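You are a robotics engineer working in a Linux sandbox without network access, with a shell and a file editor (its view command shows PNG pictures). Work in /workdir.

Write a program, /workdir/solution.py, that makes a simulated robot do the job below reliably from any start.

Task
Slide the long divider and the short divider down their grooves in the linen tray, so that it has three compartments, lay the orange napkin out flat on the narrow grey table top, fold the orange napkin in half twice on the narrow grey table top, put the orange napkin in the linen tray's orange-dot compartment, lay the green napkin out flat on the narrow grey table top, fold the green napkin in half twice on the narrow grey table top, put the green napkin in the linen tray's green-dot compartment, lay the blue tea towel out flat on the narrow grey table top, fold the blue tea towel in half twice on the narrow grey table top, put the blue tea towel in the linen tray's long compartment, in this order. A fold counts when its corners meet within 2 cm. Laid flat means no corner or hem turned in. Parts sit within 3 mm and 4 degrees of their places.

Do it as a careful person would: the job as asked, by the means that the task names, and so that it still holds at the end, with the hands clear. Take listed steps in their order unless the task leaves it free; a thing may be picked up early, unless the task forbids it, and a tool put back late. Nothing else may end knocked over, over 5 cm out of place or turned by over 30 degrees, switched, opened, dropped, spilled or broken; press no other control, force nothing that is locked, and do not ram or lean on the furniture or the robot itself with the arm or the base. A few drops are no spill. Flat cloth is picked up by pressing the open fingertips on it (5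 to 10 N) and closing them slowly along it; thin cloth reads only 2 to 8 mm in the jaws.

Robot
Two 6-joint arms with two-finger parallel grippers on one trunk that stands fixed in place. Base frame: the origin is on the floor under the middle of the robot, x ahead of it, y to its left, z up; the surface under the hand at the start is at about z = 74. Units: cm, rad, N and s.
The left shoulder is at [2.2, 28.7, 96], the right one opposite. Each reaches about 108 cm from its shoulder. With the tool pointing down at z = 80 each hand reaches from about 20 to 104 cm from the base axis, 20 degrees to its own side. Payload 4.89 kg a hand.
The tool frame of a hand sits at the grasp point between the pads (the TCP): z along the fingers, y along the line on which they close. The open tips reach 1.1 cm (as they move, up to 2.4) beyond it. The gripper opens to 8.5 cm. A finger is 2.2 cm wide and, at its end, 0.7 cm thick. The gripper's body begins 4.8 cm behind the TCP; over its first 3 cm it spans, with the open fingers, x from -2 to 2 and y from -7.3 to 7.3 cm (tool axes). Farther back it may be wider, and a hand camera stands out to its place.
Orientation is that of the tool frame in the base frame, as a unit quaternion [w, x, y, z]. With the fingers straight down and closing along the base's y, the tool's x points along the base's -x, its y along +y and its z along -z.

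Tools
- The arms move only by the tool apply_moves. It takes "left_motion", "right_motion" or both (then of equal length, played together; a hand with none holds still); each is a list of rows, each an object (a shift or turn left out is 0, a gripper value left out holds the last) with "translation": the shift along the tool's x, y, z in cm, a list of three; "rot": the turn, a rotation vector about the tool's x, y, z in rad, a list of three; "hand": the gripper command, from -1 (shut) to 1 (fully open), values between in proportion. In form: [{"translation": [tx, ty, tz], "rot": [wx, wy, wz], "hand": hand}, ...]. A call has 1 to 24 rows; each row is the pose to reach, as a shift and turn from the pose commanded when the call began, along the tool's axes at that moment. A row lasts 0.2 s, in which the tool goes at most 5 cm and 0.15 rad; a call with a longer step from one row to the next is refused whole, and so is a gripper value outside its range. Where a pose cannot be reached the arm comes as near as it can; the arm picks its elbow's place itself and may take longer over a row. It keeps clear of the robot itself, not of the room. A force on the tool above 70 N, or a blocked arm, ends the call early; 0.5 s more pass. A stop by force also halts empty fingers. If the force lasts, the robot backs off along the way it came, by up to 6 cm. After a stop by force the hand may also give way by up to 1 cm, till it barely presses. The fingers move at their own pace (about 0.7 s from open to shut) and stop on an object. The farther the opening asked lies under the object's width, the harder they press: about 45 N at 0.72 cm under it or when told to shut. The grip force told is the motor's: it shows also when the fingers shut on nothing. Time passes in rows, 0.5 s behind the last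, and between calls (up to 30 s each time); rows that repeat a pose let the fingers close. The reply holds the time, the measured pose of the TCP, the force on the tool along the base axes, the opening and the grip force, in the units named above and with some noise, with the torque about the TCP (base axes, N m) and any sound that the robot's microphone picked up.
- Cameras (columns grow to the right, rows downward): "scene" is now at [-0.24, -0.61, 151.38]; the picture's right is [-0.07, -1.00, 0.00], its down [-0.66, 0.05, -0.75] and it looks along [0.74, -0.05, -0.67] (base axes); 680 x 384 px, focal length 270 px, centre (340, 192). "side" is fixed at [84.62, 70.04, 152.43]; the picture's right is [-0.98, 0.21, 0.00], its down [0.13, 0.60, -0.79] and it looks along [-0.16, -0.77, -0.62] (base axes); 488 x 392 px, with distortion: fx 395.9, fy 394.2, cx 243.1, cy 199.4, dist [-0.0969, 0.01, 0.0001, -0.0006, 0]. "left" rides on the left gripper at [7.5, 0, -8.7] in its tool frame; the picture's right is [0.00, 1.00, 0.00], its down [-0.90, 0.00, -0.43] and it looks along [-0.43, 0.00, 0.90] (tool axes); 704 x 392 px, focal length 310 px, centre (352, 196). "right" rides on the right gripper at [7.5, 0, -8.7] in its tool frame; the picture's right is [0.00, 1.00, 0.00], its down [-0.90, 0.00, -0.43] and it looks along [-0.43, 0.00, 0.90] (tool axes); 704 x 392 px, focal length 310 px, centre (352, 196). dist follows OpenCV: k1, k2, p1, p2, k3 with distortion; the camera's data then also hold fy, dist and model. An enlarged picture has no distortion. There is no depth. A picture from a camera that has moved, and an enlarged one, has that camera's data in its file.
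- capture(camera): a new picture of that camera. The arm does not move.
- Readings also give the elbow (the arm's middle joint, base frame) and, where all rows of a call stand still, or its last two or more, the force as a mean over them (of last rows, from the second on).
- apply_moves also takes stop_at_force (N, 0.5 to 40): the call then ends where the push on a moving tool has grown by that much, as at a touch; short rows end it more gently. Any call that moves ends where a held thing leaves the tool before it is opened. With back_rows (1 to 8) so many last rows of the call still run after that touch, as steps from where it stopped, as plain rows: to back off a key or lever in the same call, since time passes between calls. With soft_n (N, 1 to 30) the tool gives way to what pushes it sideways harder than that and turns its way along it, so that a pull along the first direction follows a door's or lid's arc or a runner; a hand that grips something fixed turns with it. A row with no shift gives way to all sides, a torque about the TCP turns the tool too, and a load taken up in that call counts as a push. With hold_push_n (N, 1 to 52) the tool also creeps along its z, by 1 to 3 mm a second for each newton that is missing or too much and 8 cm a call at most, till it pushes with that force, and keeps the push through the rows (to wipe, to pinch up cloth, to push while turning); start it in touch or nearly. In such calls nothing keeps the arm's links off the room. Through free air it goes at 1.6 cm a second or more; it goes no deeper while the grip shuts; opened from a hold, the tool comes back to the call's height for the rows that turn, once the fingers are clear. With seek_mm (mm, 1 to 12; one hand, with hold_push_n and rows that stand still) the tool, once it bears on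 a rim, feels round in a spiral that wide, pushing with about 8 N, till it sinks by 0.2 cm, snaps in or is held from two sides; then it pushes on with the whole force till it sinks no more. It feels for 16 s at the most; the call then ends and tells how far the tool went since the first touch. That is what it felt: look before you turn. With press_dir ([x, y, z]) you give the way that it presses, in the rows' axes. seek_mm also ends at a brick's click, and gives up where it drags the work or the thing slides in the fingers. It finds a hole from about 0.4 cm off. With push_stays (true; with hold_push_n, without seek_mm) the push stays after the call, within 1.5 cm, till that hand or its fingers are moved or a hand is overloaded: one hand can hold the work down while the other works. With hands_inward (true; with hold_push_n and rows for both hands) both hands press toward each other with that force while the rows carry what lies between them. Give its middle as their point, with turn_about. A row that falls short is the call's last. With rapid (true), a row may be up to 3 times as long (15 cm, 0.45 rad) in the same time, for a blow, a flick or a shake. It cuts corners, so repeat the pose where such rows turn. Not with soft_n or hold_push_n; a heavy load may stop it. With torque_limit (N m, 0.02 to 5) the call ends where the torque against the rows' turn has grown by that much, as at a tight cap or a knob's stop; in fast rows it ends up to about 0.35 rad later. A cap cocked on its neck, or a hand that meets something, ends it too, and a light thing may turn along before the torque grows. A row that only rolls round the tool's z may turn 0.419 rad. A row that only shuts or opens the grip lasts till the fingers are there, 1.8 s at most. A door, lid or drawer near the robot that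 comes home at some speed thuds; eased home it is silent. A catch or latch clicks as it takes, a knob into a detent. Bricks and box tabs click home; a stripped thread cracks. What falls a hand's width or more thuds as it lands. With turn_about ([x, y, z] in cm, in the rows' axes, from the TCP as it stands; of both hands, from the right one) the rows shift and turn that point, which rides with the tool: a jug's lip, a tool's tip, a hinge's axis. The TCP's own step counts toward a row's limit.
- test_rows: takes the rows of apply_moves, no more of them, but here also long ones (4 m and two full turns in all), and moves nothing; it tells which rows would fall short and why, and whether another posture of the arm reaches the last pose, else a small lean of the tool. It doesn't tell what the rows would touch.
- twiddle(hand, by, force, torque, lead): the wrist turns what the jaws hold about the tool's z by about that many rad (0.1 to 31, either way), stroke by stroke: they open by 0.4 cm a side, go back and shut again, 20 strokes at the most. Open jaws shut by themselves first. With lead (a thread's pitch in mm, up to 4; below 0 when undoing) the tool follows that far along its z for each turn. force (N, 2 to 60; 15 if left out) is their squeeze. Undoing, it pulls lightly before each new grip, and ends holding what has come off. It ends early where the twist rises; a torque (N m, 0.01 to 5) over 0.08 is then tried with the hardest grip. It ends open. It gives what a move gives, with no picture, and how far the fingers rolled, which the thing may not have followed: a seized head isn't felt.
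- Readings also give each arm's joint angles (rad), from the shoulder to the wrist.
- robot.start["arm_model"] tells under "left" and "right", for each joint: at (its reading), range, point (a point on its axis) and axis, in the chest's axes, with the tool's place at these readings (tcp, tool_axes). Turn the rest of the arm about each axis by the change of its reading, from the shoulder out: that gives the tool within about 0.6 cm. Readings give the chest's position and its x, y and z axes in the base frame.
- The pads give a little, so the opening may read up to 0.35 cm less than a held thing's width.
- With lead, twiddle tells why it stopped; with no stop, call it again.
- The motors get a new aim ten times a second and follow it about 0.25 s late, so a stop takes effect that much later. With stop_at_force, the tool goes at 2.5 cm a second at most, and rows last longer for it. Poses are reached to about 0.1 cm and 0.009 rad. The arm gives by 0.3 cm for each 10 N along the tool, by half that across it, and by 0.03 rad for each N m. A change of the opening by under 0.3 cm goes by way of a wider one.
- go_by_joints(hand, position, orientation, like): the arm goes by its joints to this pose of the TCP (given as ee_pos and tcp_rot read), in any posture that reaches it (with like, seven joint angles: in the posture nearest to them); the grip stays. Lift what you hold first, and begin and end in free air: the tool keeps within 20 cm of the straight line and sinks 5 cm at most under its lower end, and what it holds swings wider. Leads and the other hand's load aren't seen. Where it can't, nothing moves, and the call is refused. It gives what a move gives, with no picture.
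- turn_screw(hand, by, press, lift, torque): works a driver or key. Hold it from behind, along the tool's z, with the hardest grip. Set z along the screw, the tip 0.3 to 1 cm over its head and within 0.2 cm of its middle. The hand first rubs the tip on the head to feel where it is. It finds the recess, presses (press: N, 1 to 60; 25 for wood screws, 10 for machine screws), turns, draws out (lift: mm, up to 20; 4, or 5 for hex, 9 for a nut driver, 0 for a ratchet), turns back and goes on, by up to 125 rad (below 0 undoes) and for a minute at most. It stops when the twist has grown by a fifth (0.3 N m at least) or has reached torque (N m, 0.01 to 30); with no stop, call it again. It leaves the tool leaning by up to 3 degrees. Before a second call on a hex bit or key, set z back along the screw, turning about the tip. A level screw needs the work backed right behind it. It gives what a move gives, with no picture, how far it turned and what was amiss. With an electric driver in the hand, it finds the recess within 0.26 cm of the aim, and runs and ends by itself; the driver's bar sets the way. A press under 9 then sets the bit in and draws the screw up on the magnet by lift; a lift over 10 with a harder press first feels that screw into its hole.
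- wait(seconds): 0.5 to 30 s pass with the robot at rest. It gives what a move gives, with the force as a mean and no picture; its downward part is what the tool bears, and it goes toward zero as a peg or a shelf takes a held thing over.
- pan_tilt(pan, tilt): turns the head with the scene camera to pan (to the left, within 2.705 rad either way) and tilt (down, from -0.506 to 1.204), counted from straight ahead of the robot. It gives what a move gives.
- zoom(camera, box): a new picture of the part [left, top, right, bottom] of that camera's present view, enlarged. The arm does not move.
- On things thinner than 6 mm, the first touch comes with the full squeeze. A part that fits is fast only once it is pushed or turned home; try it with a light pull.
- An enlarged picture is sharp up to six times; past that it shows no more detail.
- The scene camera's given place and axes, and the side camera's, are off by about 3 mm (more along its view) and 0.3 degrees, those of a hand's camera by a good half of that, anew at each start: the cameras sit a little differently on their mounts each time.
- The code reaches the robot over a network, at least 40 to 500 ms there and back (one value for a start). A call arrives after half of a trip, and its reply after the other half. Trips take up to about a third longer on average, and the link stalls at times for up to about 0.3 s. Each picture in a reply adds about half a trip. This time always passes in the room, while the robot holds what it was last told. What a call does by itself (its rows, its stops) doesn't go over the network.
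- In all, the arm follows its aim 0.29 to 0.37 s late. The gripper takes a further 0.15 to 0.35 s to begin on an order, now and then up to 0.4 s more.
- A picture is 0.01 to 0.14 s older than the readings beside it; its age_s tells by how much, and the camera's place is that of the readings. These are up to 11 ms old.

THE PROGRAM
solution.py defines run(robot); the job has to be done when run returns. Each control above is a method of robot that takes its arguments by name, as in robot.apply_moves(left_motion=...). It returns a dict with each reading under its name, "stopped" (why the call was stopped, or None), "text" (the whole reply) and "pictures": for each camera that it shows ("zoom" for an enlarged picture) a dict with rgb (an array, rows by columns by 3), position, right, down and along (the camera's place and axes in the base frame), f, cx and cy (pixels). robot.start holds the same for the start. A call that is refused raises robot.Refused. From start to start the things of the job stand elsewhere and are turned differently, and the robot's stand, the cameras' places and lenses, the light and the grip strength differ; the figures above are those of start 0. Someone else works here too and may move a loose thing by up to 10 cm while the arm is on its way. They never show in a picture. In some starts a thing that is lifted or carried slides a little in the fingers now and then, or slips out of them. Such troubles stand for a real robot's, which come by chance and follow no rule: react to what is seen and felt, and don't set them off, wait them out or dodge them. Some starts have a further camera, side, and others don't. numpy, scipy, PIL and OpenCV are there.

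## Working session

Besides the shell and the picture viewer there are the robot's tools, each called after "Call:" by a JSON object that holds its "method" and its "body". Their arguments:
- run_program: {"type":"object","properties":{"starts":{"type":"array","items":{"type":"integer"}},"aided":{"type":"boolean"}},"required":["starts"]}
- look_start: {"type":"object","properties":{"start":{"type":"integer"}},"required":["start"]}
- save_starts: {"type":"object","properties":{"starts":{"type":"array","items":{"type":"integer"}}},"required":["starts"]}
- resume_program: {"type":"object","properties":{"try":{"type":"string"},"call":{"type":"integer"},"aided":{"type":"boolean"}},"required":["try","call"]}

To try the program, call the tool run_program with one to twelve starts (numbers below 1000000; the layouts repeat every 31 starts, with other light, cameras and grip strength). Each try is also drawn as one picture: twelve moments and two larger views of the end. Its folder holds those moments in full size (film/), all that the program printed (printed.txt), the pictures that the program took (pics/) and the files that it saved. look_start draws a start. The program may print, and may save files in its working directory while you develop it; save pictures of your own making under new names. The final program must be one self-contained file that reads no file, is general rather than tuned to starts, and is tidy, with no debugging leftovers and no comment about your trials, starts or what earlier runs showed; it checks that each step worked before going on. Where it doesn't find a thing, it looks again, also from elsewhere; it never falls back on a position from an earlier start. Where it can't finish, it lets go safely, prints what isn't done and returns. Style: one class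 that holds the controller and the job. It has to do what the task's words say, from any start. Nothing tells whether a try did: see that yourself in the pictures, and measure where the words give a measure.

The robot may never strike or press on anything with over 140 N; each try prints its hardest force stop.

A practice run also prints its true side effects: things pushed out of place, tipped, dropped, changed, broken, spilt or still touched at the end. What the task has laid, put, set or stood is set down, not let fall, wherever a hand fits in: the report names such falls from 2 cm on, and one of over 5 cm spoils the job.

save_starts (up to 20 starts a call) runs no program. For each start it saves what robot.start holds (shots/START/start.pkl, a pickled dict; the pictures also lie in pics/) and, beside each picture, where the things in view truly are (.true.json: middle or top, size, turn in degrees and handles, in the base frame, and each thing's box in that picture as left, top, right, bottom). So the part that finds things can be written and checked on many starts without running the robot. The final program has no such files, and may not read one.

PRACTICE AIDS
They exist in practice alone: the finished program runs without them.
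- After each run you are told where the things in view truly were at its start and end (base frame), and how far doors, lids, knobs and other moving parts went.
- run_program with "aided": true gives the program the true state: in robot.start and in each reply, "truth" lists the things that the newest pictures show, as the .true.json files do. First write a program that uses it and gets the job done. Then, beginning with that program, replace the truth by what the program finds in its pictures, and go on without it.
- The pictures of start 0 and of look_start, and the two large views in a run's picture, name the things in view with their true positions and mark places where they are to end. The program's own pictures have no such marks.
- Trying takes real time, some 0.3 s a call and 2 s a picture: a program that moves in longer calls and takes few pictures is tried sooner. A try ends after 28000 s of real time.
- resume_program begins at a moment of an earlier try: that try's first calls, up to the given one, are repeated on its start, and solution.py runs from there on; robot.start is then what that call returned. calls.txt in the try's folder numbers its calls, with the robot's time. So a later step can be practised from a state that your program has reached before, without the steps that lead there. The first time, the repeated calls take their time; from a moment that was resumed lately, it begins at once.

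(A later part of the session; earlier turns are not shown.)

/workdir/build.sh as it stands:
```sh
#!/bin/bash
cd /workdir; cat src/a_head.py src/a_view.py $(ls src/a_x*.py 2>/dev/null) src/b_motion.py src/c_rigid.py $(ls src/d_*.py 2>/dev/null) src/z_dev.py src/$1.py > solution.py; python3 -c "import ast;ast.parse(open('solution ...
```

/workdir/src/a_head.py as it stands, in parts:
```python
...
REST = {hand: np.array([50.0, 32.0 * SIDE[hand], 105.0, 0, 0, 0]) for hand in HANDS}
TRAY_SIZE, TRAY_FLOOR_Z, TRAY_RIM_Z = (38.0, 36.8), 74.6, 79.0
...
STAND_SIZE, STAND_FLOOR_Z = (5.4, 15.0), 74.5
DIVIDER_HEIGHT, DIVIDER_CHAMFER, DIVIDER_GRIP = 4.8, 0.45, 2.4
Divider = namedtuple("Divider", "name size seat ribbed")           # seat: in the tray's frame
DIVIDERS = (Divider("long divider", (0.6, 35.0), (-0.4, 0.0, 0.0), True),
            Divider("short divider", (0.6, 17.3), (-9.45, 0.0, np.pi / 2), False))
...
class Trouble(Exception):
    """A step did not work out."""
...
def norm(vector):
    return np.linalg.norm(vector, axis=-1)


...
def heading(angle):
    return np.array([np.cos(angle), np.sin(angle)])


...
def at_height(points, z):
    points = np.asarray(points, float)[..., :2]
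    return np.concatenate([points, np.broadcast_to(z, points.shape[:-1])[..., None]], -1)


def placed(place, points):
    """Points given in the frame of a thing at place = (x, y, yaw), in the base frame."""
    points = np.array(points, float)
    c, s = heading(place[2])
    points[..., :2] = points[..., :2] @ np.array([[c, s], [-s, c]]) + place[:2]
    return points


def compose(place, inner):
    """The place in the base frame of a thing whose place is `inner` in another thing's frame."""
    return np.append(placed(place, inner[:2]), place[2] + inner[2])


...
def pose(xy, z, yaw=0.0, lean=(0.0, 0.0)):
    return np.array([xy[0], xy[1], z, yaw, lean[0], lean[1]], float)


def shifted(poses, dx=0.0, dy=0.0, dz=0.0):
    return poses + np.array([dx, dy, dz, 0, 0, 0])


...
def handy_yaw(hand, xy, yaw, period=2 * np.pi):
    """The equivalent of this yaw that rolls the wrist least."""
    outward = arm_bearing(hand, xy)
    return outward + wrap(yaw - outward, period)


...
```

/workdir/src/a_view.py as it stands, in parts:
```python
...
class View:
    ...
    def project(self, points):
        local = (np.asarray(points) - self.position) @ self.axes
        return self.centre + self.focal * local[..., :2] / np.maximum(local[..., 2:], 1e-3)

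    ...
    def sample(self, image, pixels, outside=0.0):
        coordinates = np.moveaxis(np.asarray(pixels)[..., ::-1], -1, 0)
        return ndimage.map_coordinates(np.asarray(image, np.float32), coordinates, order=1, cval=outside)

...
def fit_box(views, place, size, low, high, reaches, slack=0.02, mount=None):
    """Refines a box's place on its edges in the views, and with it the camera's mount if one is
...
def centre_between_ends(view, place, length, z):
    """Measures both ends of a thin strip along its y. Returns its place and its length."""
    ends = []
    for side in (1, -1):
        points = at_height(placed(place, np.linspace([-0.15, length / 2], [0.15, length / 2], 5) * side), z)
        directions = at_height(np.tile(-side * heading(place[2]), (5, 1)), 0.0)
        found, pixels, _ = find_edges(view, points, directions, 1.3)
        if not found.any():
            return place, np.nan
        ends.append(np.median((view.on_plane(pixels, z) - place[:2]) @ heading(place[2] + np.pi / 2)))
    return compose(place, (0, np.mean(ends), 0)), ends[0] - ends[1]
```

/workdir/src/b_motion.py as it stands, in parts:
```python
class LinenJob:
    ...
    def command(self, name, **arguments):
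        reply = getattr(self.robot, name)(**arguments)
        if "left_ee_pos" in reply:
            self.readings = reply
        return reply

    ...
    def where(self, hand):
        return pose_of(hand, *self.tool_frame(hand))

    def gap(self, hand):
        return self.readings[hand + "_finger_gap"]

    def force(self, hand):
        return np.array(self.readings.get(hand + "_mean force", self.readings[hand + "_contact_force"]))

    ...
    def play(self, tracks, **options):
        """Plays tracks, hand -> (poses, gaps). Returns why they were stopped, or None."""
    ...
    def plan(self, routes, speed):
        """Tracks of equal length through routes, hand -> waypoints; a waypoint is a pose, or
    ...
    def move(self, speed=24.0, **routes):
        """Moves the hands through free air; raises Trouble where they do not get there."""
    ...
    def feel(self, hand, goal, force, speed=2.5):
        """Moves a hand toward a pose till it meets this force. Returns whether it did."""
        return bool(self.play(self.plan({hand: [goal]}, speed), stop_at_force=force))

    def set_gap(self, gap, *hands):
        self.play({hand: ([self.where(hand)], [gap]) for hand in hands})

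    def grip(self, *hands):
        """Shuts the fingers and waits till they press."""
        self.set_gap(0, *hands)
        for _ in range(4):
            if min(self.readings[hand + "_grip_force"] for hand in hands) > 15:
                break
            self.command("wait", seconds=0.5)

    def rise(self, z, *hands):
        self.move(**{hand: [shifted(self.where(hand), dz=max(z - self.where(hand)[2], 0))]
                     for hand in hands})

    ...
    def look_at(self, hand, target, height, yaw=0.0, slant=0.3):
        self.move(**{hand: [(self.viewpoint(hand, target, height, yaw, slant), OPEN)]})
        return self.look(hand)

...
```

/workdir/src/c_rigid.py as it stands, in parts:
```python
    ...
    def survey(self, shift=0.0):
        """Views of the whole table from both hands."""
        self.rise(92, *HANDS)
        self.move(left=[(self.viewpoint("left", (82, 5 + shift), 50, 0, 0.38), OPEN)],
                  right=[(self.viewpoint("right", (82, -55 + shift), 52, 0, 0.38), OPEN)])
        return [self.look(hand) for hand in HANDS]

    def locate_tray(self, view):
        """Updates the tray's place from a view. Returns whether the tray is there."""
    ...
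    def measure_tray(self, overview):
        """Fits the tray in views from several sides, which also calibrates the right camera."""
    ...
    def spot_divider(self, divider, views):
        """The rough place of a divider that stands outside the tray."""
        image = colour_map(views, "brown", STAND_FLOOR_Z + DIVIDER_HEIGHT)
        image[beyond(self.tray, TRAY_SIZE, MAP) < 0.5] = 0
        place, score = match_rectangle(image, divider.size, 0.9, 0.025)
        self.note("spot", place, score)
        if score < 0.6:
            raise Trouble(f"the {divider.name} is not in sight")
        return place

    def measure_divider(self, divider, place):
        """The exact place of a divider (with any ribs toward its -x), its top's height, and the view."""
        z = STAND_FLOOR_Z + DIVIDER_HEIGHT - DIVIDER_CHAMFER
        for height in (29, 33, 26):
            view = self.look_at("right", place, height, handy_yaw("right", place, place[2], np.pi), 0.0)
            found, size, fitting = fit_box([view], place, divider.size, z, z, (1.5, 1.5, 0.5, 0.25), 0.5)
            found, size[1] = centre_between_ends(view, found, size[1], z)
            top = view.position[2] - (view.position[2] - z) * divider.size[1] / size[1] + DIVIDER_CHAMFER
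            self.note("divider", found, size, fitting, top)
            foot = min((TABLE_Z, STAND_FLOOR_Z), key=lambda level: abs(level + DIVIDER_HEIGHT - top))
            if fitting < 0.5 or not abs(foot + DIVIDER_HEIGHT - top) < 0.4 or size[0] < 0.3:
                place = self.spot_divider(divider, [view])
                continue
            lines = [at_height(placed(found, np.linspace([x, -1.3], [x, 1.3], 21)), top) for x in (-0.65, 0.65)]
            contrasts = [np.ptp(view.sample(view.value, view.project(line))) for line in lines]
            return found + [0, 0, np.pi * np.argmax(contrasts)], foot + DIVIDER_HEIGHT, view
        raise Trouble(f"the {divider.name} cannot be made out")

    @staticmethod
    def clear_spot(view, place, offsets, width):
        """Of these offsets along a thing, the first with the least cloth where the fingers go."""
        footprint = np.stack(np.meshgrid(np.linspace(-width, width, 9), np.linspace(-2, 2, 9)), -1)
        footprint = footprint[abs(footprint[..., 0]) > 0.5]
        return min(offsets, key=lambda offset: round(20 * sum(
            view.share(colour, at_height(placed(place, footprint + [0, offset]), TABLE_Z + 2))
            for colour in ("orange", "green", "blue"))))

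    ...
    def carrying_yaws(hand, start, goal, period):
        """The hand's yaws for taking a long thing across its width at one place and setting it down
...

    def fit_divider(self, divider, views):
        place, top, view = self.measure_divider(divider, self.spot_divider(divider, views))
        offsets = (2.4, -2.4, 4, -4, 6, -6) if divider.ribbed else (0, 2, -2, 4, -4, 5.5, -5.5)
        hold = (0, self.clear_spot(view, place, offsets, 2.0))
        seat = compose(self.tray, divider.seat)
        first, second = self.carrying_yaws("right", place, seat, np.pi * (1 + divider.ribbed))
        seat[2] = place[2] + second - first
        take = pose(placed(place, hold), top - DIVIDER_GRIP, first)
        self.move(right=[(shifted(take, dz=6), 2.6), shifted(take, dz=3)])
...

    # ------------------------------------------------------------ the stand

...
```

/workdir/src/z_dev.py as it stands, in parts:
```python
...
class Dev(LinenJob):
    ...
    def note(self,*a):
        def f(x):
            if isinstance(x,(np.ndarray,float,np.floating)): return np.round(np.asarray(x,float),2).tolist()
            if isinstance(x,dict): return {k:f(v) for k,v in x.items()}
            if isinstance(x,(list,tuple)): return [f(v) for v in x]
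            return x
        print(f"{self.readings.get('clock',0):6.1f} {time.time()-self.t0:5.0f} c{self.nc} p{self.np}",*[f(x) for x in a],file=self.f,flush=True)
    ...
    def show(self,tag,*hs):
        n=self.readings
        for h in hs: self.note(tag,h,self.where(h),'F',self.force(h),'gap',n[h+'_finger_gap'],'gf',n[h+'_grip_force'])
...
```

View /tmp/m.png

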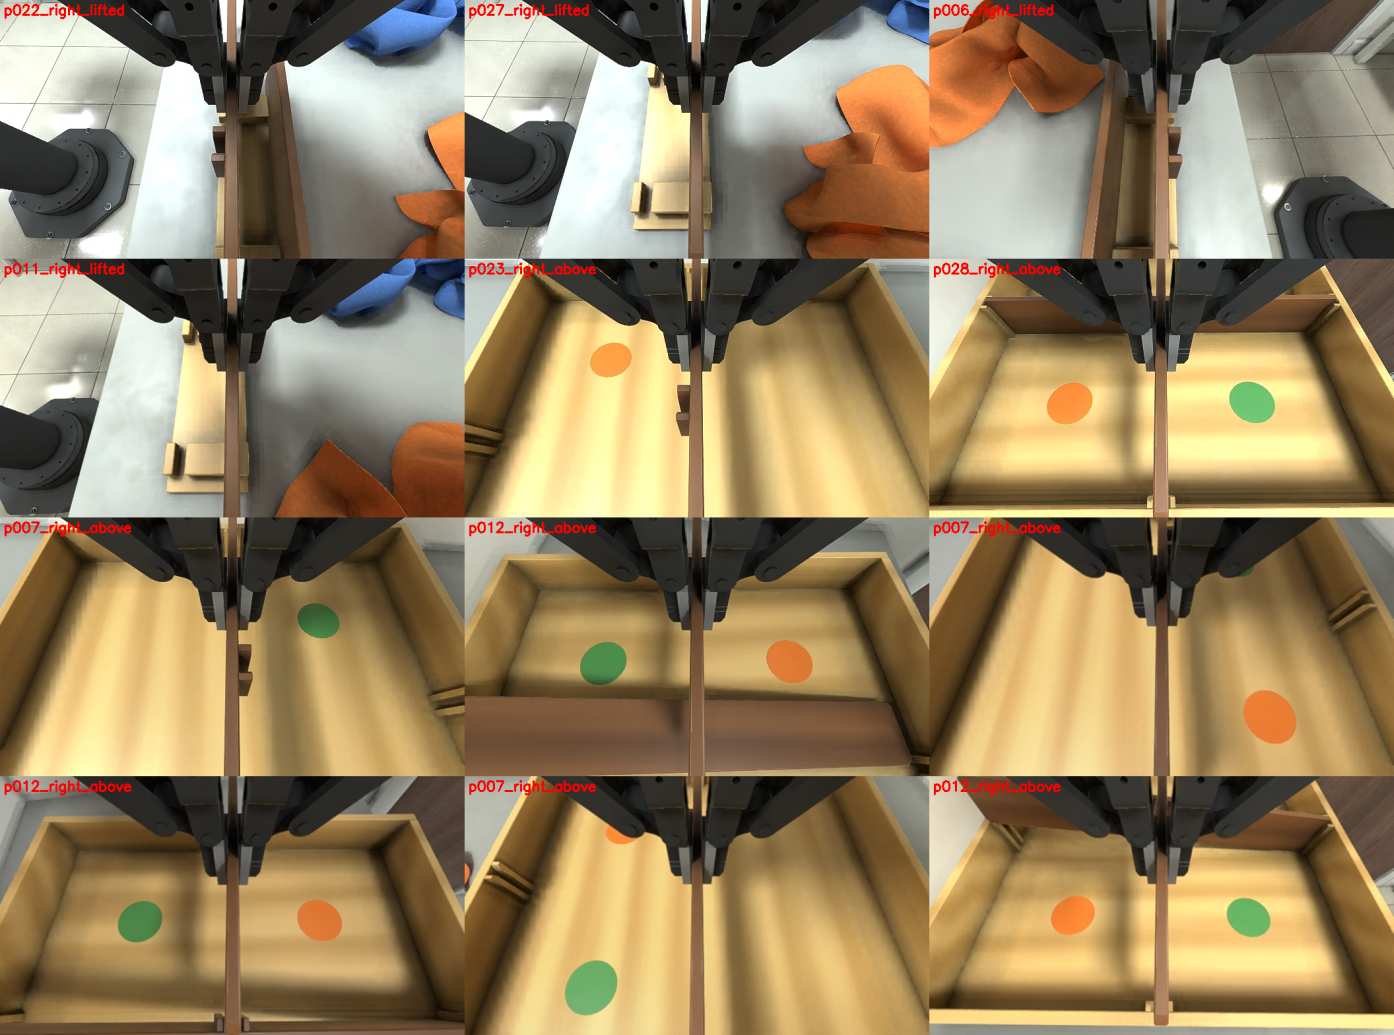

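```bash
cd /workdir; cat > src/e13.py <<'EOF'
def run(robot):
    b=Dev(robot)
    G=pose((84,-58),95,0.0 if b.layout==0 else -1.57)
    b.move(right=[shifted(G,dz=8),G])
    def rep(t,g): b.note(t,(b.where('right')-g)*[1,1,1,17.5,17.5,17.5])
    rep('arrive',G)
    for k in range(4): b.command('wait',seconds=0.5); rep('wait',G)
    for k in range(3): b.command('wait',seconds=3); rep('wait3',G)
    for k in range(4): b.command('apply_moves',right_motion=[{}]); rep('zero',G)
    for k in range(6): b.play({'right':([G],[None])}); rep('corr',G)
    for k in range(8):
        g=shifted(G,dz=-0.4*(k+1)); b.play({'right':([g],[None])}); rep('down',g)
    b.move(right=[shifted(G,dz=8),G]); rep('arrive',G)
    for k in range(8):
        g=shifted(G,dz=-0.4*(k+1)); b.command('apply_moves',right_motion=[{'translation':[0,0,0.4]}]); rep('raw',g)
    b.move(right=[shifted(G,dz=8),G]); rep('arrive',G)
    for k in range(6):
        g=shifted(G,dz=-0.5*(k+1)); w=b.where('right'); b.play({'right':([g+(w-g)*[0.5,0.5,0,0.5,0.5,0.5]],[None])}); rep('half',g)
    b.move(right=[shifted(G,dz=8),G]); rep('arrive',G)
    for k in range(6):
        g=shifted(G,dz=-0.5*(k+1)); b.play(b.plan({'right':[g]},0.7),soft_n=1); rep('soft',g)
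EOF
./build.sh e13
```

```text
(no output)
```

Call:
{"method": "run_program", "body": {"starts": [0,4], "aided": true}}

```text
start 0: the program ran to its end; ended at 67 s after 49 calls; force stops 0; side effects: none; picture: runs/021_start0/film.png
truly, at the start (base frame, cm): linen tray middle [81.7, -57.0, 76.5], turned -89.0 degrees; long divider middle [66.7, -13.8, 76.9], turned 1.0 degrees; short divider middle [70.4, -13.7, 76.9], turned 1.0 degrees; orange napkin middle [85.6, -17.9, 76.0]; narrow grey table top top [83.3, -27.0, 74.0], turned -90.0 degrees; linen tray's orange-dot compartment top [90.5, -47.4, 74.6], turned -89.0 degrees; green napkin middle [74.5, 22.8, 75.8]; linen tray's green-dot compartment top [72.6, -47.7, 74.6], turned -89.0 degrees; blue tea towel middle [88.2, 5.3, 76.0]; linen tray's long compartment top [81.9, -66.1, 74.6], turned -89.0 degrees; divider stand middle [68.7, -13.7, 74.8], turned 1.0 degrees
truly, at the end (base frame, cm): linen tray middle [81.7, -57.0, 76.5], turned -89.0 degrees; long divider middle [66.7, -13.8, 76.9], turned 1.0 degrees; short divider middle [70.4, -13.7, 76.9], turned 1.0 degrees; orange napkin middle [85.6, -17.9, 76.0]; narrow grey table top top [83.3, -27.0, 74.0], turned -90.0 degrees; linen tray's orange-dot compartment top [90.5, -47.4, 74.6], turned -89.0 degrees; green napkin middle [74.5, 22.8, 75.8]; linen tray's green-dot compartment top [72.6, -47.7, 74.6], turned -89.0 degrees; blue tea towel middle [88.2, 5.3, 76.0]; linen tray's long compartment top [81.9, -66.1, 74.6], turned -89.0 degrees; divider stand middle [68.7, -13.7, 74.8], turned 1.0 degrees

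start 4: the program ran to its end; ended at 70 s after 49 calls; force stops 0; side effects: none; picture: runs/021_start4/film.png
truly, at the start (base frame, cm): linen tray middle [81.3, -57.6, 76.5], turned -89.0 degrees; long divider middle [66.3, -10.3, 76.9], turned -13.0 degrees; short divider middle [69.9, -11.1, 76.9], turned -13.0 degrees; orange napkin middle [87.8, -17.8, 76.0]; narrow grey table top top [83.3, -27.0, 74.0], turned -90.0 degrees; linen tray's orange-dot compartment top [90.1, -48.0, 74.6], turned -89.0 degrees; green napkin middle [74.5, 22.8, 75.8]; linen tray's green-dot compartment top [72.2, -48.2, 74.6], turned -89.0 degrees; blue tea towel middle [88.2, 5.3, 76.0]; linen tray's long compartment top [81.4, -66.6, 74.6], turned -89.0 degrees; divider stand middle [68.3, -10.7, 74.8], turned -13.0 degrees
truly, at the end (base frame, cm): linen tray middle [81.3, -57.6, 76.5], turned -89.0 degrees; long divider middle [66.3, -10.3, 76.9], turned -13.0 degrees; short divider middle [69.9, -11.1, 76.9], turned -13.0 degrees; orange napkin middle [87.8, -17.8, 76.0]; narrow grey table top top [83.3, -27.0, 74.0], turned -90.0 degrees; linen tray's orange-dot compartment top [90.1, -48.0, 74.6], turned -89.0 degrees; green napkin middle [74.5, 22.8, 75.8]; linen tray's green-dot compartment top [72.2, -48.2, 74.6], turned -89.0 degrees; blue tea towel middle [88.2, 5.3, 76.0]; linen tray's long compartment top [81.4, -66.6, 74.6], turned -89.0 degrees; divider stand middle [68.3, -10.7, 74.8], turned -13.0 degrees
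```

```bash
cd /workdir; paste <(cut -c1-7,18- runs/021_start0/log.txt | sed 's/ p0//' | awk '{printf "%-62s\n",$0}') <(cut -c18- runs/021_start4/log.txt | sed 's/.*\[/[/')
```

```text
   2.4 0 arrive [-0.04, 0.03, 0.08, -0.0, -0.03, -0.03]       	[-0.21, 0.02, 0.11, -0.01, 0.02, -0.02]
   3.6 0 wait [-0.05, 0.05, 0.07, 0.0, 0.0, -0.03]            	[-0.19, -0.0, 0.06, -0.01, 0.02, -0.02]
   4.8 0 wait [-0.05, 0.05, 0.07, 0.0, 0.0, -0.03]            	[-0.19, -0.0, 0.06, -0.01, 0.02, -0.02]
   6.0 0 wait [-0.05, 0.05, 0.07, 0.0, 0.0, -0.03]            	[-0.19, -0.0, 0.06, -0.01, 0.02, -0.02]
   7.1 0 wait [-0.05, 0.05, 0.07, 0.0, 0.0, -0.03]            	[-0.19, -0.0, 0.06, -0.01, 0.02, -0.02]
  10.8 0 wait3 [-0.05, 0.05, 0.07, 0.0, 0.0, -0.03]           	[-0.19, -0.0, 0.06, -0.01, 0.02, -0.02]
  14.5 0 wait3 [-0.05, 0.05, 0.07, 0.0, 0.0, -0.03]           	[-0.19, -0.0, 0.06, -0.01, 0.02, -0.02]
  18.1 0 wait3 [-0.05, 0.05, 0.07, 0.0, 0.0, -0.03]           	[-0.19, -0.0, 0.06, -0.01, 0.02, -0.02]
  19.2 0 zero [-0.05, 0.05, 0.07, 0.0, 0.0, -0.03]            	[-0.19, -0.0, 0.06, -0.01, 0.02, -0.02]
  20.2 zero [-0.05, 0.05, 0.07, 0.0, 0.0, -0.03]              	[-0.19, -0.0, 0.06, -0.01, 0.02, -0.02]
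  21.3 zero [-0.05, 0.05, 0.07, 0.0, 0.0, -0.03]              	[-0.19, -0.0, 0.06, -0.01, 0.02, -0.02]
  22.4 zero [-0.05, 0.05, 0.07, 0.0, 0.0, -0.03]              	[-0.19, -0.0, 0.06, -0.01, 0.02, -0.02]
  23.4 corr [0.04, -0.04, 0.01, 0.0, 0.0, -0.03]              	[0.01, 0.01, -0.06, -0.01, 0.02, -0.02]
  24.4 corr [0.04, 0.0, 0.03, -0.0, 0.03, 0.1]                	[0.11, -0.03, -0.04, -0.01, 0.02, -0.02]
  25.5 corr [0.05, -0.01, -0.07, 0.0, 0.0, -0.03]             	[0.01, 0.02, 0.06, -0.01, -0.1, 0.15]
  26.6 corr [-0.09, 0.1, 0.0, -0.0, 0.0, -0.03]               	[-0.06, 0.02, -0.09, -0.01, 0.02, -0.02]
  27.6 corr [0.01, -0.04, -0.01, 0.0, 0.0, -0.03]             	[0.05, 0.03, 0.05, -0.01, 0.02, -0.02]
  28.7 corr [0.01, -0.03, 0.0, -0.0, 0.0, -0.03]              	[0.06, -0.08, 0.04, 0.13, 0.02, -0.02]
  29.7 down [0.01, -0.04, -0.03, -0.0, 0.03, 0.1]             	[-0.06, 0.04, 0.03, -0.01, -0.12, -0.02]
  30.7 down [0.04, 0.05, 0.07, -0.0, 0.0, -0.03]              	[-0.02, -0.07, -0.04, -0.01, 0.02, -0.02]
  31.7 down [-0.09, 0.04, -0.08, -0.0, 0.0, -0.03]            	[-0.04, 0.05, -0.01, -0.01, 0.02, -0.02]
  32.8 down [0.01, 0.04, 0.01, -0.0, 0.0, -0.03]              	[0.12, -0.0, -0.04, -0.01, 0.02, 0.12]
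  33.8 down [-0.01, -0.02, -0.04, -0.0, -0.14, 0.07]          	[0.01, 0.01, 0.07, -0.01, 0.02, -0.02]
  34.9 down [0.02, -0.02, 0.07, 0.0, 0.07, 0.1]               	[0.03, 0.02, -0.05, -0.01, 0.02, -0.02]
  35.9 down [0.02, -0.04, -0.02, 0.0, 0.03, -0.07]            	[-0.09, 0.01, -0.06, -0.01, 0.02, -0.02]
  37.0 down [0.0, -0.03, -0.03, -0.0, 0.03, -0.07]            	[0.02, -0.0, 0.03, -0.01, -0.12, -0.02]
  38.9 arrive [0.11, 0.12, 0.08, -0.0, -0.07, 0.1]            	[-0.03, 0.12, 0.11, 0.13, 0.02, -0.02]
  39.9 raw [-0.03, 0.03, 0.05, 0.0, -0.07, 0.1]               	[0.01, 0.13, 0.07, 0.13, 0.02, -0.02]
  41.0 raw [0.01, 0.05, 0.04, 0.0, -0.07, 0.1]                	[0.0, 0.03, 0.01, 0.13, 0.02, -0.02]
  42.0 raw [-0.03, 0.05, 0.03, -0.0, -0.07, 0.1]              	[-0.04, 0.01, 0.03, 0.13, 0.02, -0.02]
  43.0 raw [-0.03, 0.03, 0.07, 0.0, -0.07, 0.1]               	[-0.03, 0.02, 0.08, 0.13, 0.02, -0.02]
  44.1 raw [-0.02, 0.04, 0.05, 0.0, -0.07, 0.1]               	[-0.01, 0.04, 0.08, 0.13, 0.02, -0.02]
  45.1 raw [-0.01, 0.04, 0.02, 0.0, -0.07, 0.1]               	[-0.02, 0.03, 0.01, 0.13, 0.02, -0.02]
  46.1 raw [-0.03, 0.04, 0.01, -0.0, -0.07, 0.1]              	[0.0, 0.03, 0.02, 0.13, 0.02, -0.02]
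  47.2 raw [-0.01, 0.05, 0.02, 0.0, -0.07, 0.1]               	[-0.02, 0.02, 0.02, 0.13, 0.02, -0.02]
  49.2 arrive [0.11, -0.04, 0.01, -0.0, -0.03, -0.1]          	[-0.1, -0.03, -0.03, -0.01, 0.02, 0.12]
  50.2 half [0.04, -0.0, -0.04, 0.0, 0.0, 0.07]               	[0.04, -0.1, -0.05, -0.01, 0.02, -0.02]
  51.4 half [-0.07, 0.02, 0.1, -0.0, 0.0, 0.07]               	[0.03, 0.11, 0.05, -0.01, 0.02, -0.02]
  52.4 half [0.01, -0.01, -0.09, -0.0, -0.03, -0.1]           	[0.04, 0.03, 0.0, -0.01, 0.02, -0.02]
  53.5 half [0.03, 0.04, 0.0, 0.0, 0.0, 0.07]                 	[0.02, 0.04, 0.07, -0.01, 0.02, -0.02]
  54.5 half [0.0, -0.0, 0.07, 0.0, 0.0, 0.07]                 	[-0.05, 0.05, -0.05, -0.01, 0.02, -0.02]
  55.6 half [0.01, -0.03, 0.02, 0.0, 0.0, -0.1]               	[-0.06, -0.04, 0.06, -0.01, 0.02, -0.02]
  57.4 arrive [-0.08, -0.0, -0.07, -0.0, 0.0, 0.07]           	[0.08, 0.12, -0.02, -0.01, -0.05, 0.1]
  59.1 soft [0.08, 0.01, 0.01, 0.0, 0.0, 0.07]                	[0.05, 0.02, -0.03, -0.01, -0.05, 0.1]
  60.7 soft [-0.01, -0.02, 0.02, 0.0, 0.0, -0.1]              	[-0.07, 0.0, 0.02, -0.01, 0.05, -0.05]
  62.3 soft [-0.01, 0.01, 0.0, 0.0, 0.0, 0.07]                	[0.05, -0.04, -0.04, -0.01, 0.05, -0.1]
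  64.0 soft [0.0, -0.03, -0.01, -0.0, 0.0, -0.1]              	[0.02, 0.0, 0.06, -0.01, -0.05, 0.1]
  65.6 soft [-0.01, -0.01, 0.0, -0.0, 0.0, 0.07]              	[-0.02, -0.01, -0.06, 0.13, -0.07, -0.07]
  67.3 soft [-0.01, -0.0, 0.01, 0.0, 0.0, 0.07]               	[0.01, 0.02, 0.0, -0.01, 0.1, 0.05]
```

```bash
cd /workdir; cp src/c_rigid.py old/c_rigid_v1.py; python3 - <<'EOF'
import re
s=open('src/c_rigid.py').read()
a=s.index("    def measure_divider(self")
b=s.index("    @staticmethod\n    def clear_spot")
s=s[:a]+'''    def measure_divider(self, divider, place):
        """The exact place of an upright divider (any ribs toward its -x), and the view of it."""
        z = DIVIDER_TOP_Z - DIVIDER_CHAMFER
        for height in (29, 33, 26):
            view = self.look_at("right", place, height, handy_yaw("right", place, place[2], np.pi), 0.0)
            found, size, fitting = fit_box([view], place, divider.size, z, z, (1.5, 1.5, 0.5, 0.25), 0.5)
            leaning = (size[0] - divider.size[0]) / 2
            found, length = max((centre_between_ends(view, compose(found, (x, 0, 0)), size[1], z)
                                 for x in (-leaning, leaning)), key=lambda result: result[1])
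            self.note("divider", found, size, length, fitting)
            if fitting > 0.5 and size[0] > 0.3 and abs(length / divider.size[1] - 1) < 0.03:
                lines = [at_height(placed(found, np.linspace([x, -1.3], [x, 1.3], 21)), DIVIDER_TOP_Z)
                         for x in (-0.65, 0.65)]
                contrasts = [np.ptp(view.sample(view.value, view.project(line))) for line in lines]
                return found + [0, 0, np.pi * np.argmax(contrasts)], view
            place = self.spot_divider(divider, [view])
        raise Trouble(f"the {divider.name} cannot be made out")

'''+s[b:]
s=s.replace("STAND_FLOOR_Z + DIVIDER_HEIGHT","DIVIDER_TOP_Z")
a=s.index("    def fit_divider(self")
b=s.index("    # ------------------------------------------------------------ the stand")
s=s[:a]+'''    def take_divider(self, divider, place):
        """Grips a divider and lifts it. Returns the hand's pose for having it in its seat."""
        place, view = self.measure_divider(divider, place)
        offsets = (2.4, -2.4, 4, -4, 6, -6) if divider.ribbed else (0, 2, -2, 4, -4, 5.5, -5.5)
        hold = (0, self.clear_spot(view, place, offsets, 2.0))
        seat = compose(self.tray, divider.seat)
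        first, second = self.carrying_yaws("right", place, seat, np.pi * (1 + divider.ribbed))
        seat[2] = place[2] + second - first
        take = pose(placed(place, hold), DIVIDER_TOP_Z - self.GRIP, first)
        self.move(right=[(shifted(take, dz=7), 2.4), shifted(take, dz=self.GRIP + 0.6)])
        if self.feel("right", take, 6):
            raise Trouble(f"the fingers met the {divider.name}")
        self.grip("right")
        self.show("held", "right")
        if not 0.3 < self.gap("right") < 1.3:
            raise Trouble(f"the {divider.name} is not in the fingers")
        held, along = self.where("right"), heading(place[2] + np.pi / 2)
        self.move(right=[shifted(held, dz=2)], speed=8)
        self.rise(held[2] + 11, "right")
        return pose(placed(seat, (0, (held[:2] - place[:2]) @ along)), held[2] + TRAY_FLOOR_Z - STAND_FLOOR_Z,
                    second, (held[4:] @ along) * heading(seat[2] + np.pi / 2))

    def lower_by(self, hand, drop, speed=2.5, **options):
        """Lowers a hand straight down from where it is."""
        return self.play(self.plan({hand: [shifted(self.where(hand), dz=-drop)]}, speed), **options)

    def settle(self, hand, goal, lever):
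        """Comes down to about this pose, correcting its errors as seen at the end of a lever."""
        self.move(**{hand: [shifted(goal, dz=3), shifted(goal, dz=1.4)]})
        for rest in np.arange(1.2, -0.1, -0.2):
            error = self.where(hand) - goal
            if norm(error[:2]) + lever * abs(error[3]) < 0.07:
                break
            self.play({hand: ([shifted(goal + 0.3 * error * [1, 1, 0, 1, 1, 1], dz=rest)], [None])})
        self.note("settled", (self.where(hand) - goal) * [1, 1, 1, lever, lever, lever], rest)

    def probe_grooves(self, aim, across):
        """Lowers a held divider a little way into its grooves, in small steps. Returns None, or
        where it sticks: its height over the rim, and the torques about its pitch and the vertical."""
        rim = aim[2] + TRAY_RIM_Z - TRAY_FLOOR_Z
        self.lower_by("right", self.where("right")[2] - rim - 0.9)
        free = np.array(self.readings["right_moment"])
        while self.where("right")[2] > rim - 1.2:
            stopped = self.lower_by("right", 0.15, stop_at_force=6)
            torque = self.readings["right_moment"] - free
            self.note("   step", self.where("right")[2] - rim, self.force("right"), torque[:2] @ across, torque[2])
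            if stopped or abs(torque[:2] @ across) > 0.12 or self.force("right")[2] > 3.5:
                return self.where("right")[2] - rim, torque[:2] @ across, torque[2]
        return None

    def enter_grooves(self, divider, aim):
        """Feels a held divider's ends into their grooves. Returns whether they went in."""
        length, along = divider.size[1], heading(aim[3])
        across = heading(aim[3] + np.pi / 2)
        hold = (aim[:2] - placed(self.tray, divider.seat[:2])) @ along
        searches = {end: [(-0.16, 0), (-0.16, 0), (0.2, 0.3), (0, -0.6)] for end in (1, -1)}
        for _ in range(7):
            self.settle("right", shifted(aim, dz=TRAY_RIM_Z - TRAY_FLOOR_Z + 0.9), length / 2)
            stuck = self.probe_grooves(aim, across)
            self.note("PROBE", stuck)
            if stuck is None:
                return True
            height, pitching, turning = stuck
            end = -np.sign(pitching)
            if abs(turning) > 0.5 * abs(pitching):
                forward, sideways = 0, 0.13 * end * np.sign(turning)
            elif searches[end]:
                forward, sideways = searches[end].pop(0)
            else:
                break
            askew = end * (height - np.clip(height, -0.8, 0.5)) / (length / 2 - end * hold)
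            aim = aim + [*(end * forward + 1.5 * askew) * along + sideways * (0.5 + end * hold / length) * across,
                         0, end * sideways / length, *askew * along]
        return False

    def fit_divider(self, divider, views, err):
        aim = self.take_divider(divider, self.spot_divider(divider, views))
        aim[:2] += err[0] * heading(aim[3]) + err[1] * heading(aim[3] + np.pi / 2); aim[3] += err[2] / divider.size[1] * 2
        aim[4:] += err[3] * heading(aim[3])
        self.move(right=[shifted(aim, dz=11)])
        if self.enter_grooves(divider, aim):
            self.lower_by("right", self.where("right")[2] - aim[2] - 0.4, 1.8, soft_n=1)
            self.note("down", self.where("right") - aim, self.force("right"), self.readings["right_moment"])
            self.lower_by("right", 1.5, stop_at_force=10)
            self.note("home", self.where("right") - aim, self.force("right"))
        self.set_gap(2.4, "right")
        self.rise(90, "right")
        view = self.look_at("right", self.tray, 48, 0, 0.36)
        self.note("tray", self.locate_tray(view), self.tray)

'''+s[b:]
open('src/c_rigid.py','w').write(s)
s=open('src/a_head.py').read()
s=s.replace("DIVIDER_HEIGHT, DIVIDER_CHAMFER, DIVIDER_GRIP = 4.8, 0.45, 2.4","DIVIDER_HEIGHT, DIVIDER_CHAMFER, DIVIDER_GRIP = 4.8, 0.45, 2.4\nDIVIDER_TOP_Z = STAND_FLOOR_Z + DIVIDER_HEIGHT")
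open('src/a_head.py','w').write(s)
s=open('src/a_view.py').read()
s=s.replace("return place, np.nan","return place, 0.0")
open('src/a_view.py','w').write(s)
EOF
cat > src/e14.py <<'EOF'
ORDER=[0,1,2,3,4,8,13,14,16,5,6,11]
def run(robot):
    b=Dev(robot)
    n=ORDER.index(b.layout) if b.layout in ORDER else 0
    b.GRIP=3.4 if n%3 else 2.4
    try:
        views=b.survey()
        b.move(left=[REST['left']])
        b.measure_tray(views[1])
        err={2:(0.25,0,0,0),3:(-0.25,0,0,0),7:(0,0.3,0,0),8:(0,0,0.25,0),9:(0,0,0,0.05)}.get(n,(0,0,0,0)); b.note('err',err,b.GRIP)
        for d in DIVIDERS:
            b.fit_divider(d,views,err)
            b.note('TRUTH',[(b.T[n]['centre'],b.T[n]['yaw'],b.T[n]['tilt']) for n in ('linen tray',d.name)])
            views=[b.look_at('right',(75,-20),45,0,0.25)]
    except Exception:
        b.note(traceback.format_exc())
EOF
./build.sh e14
```

```text
(no output)
```

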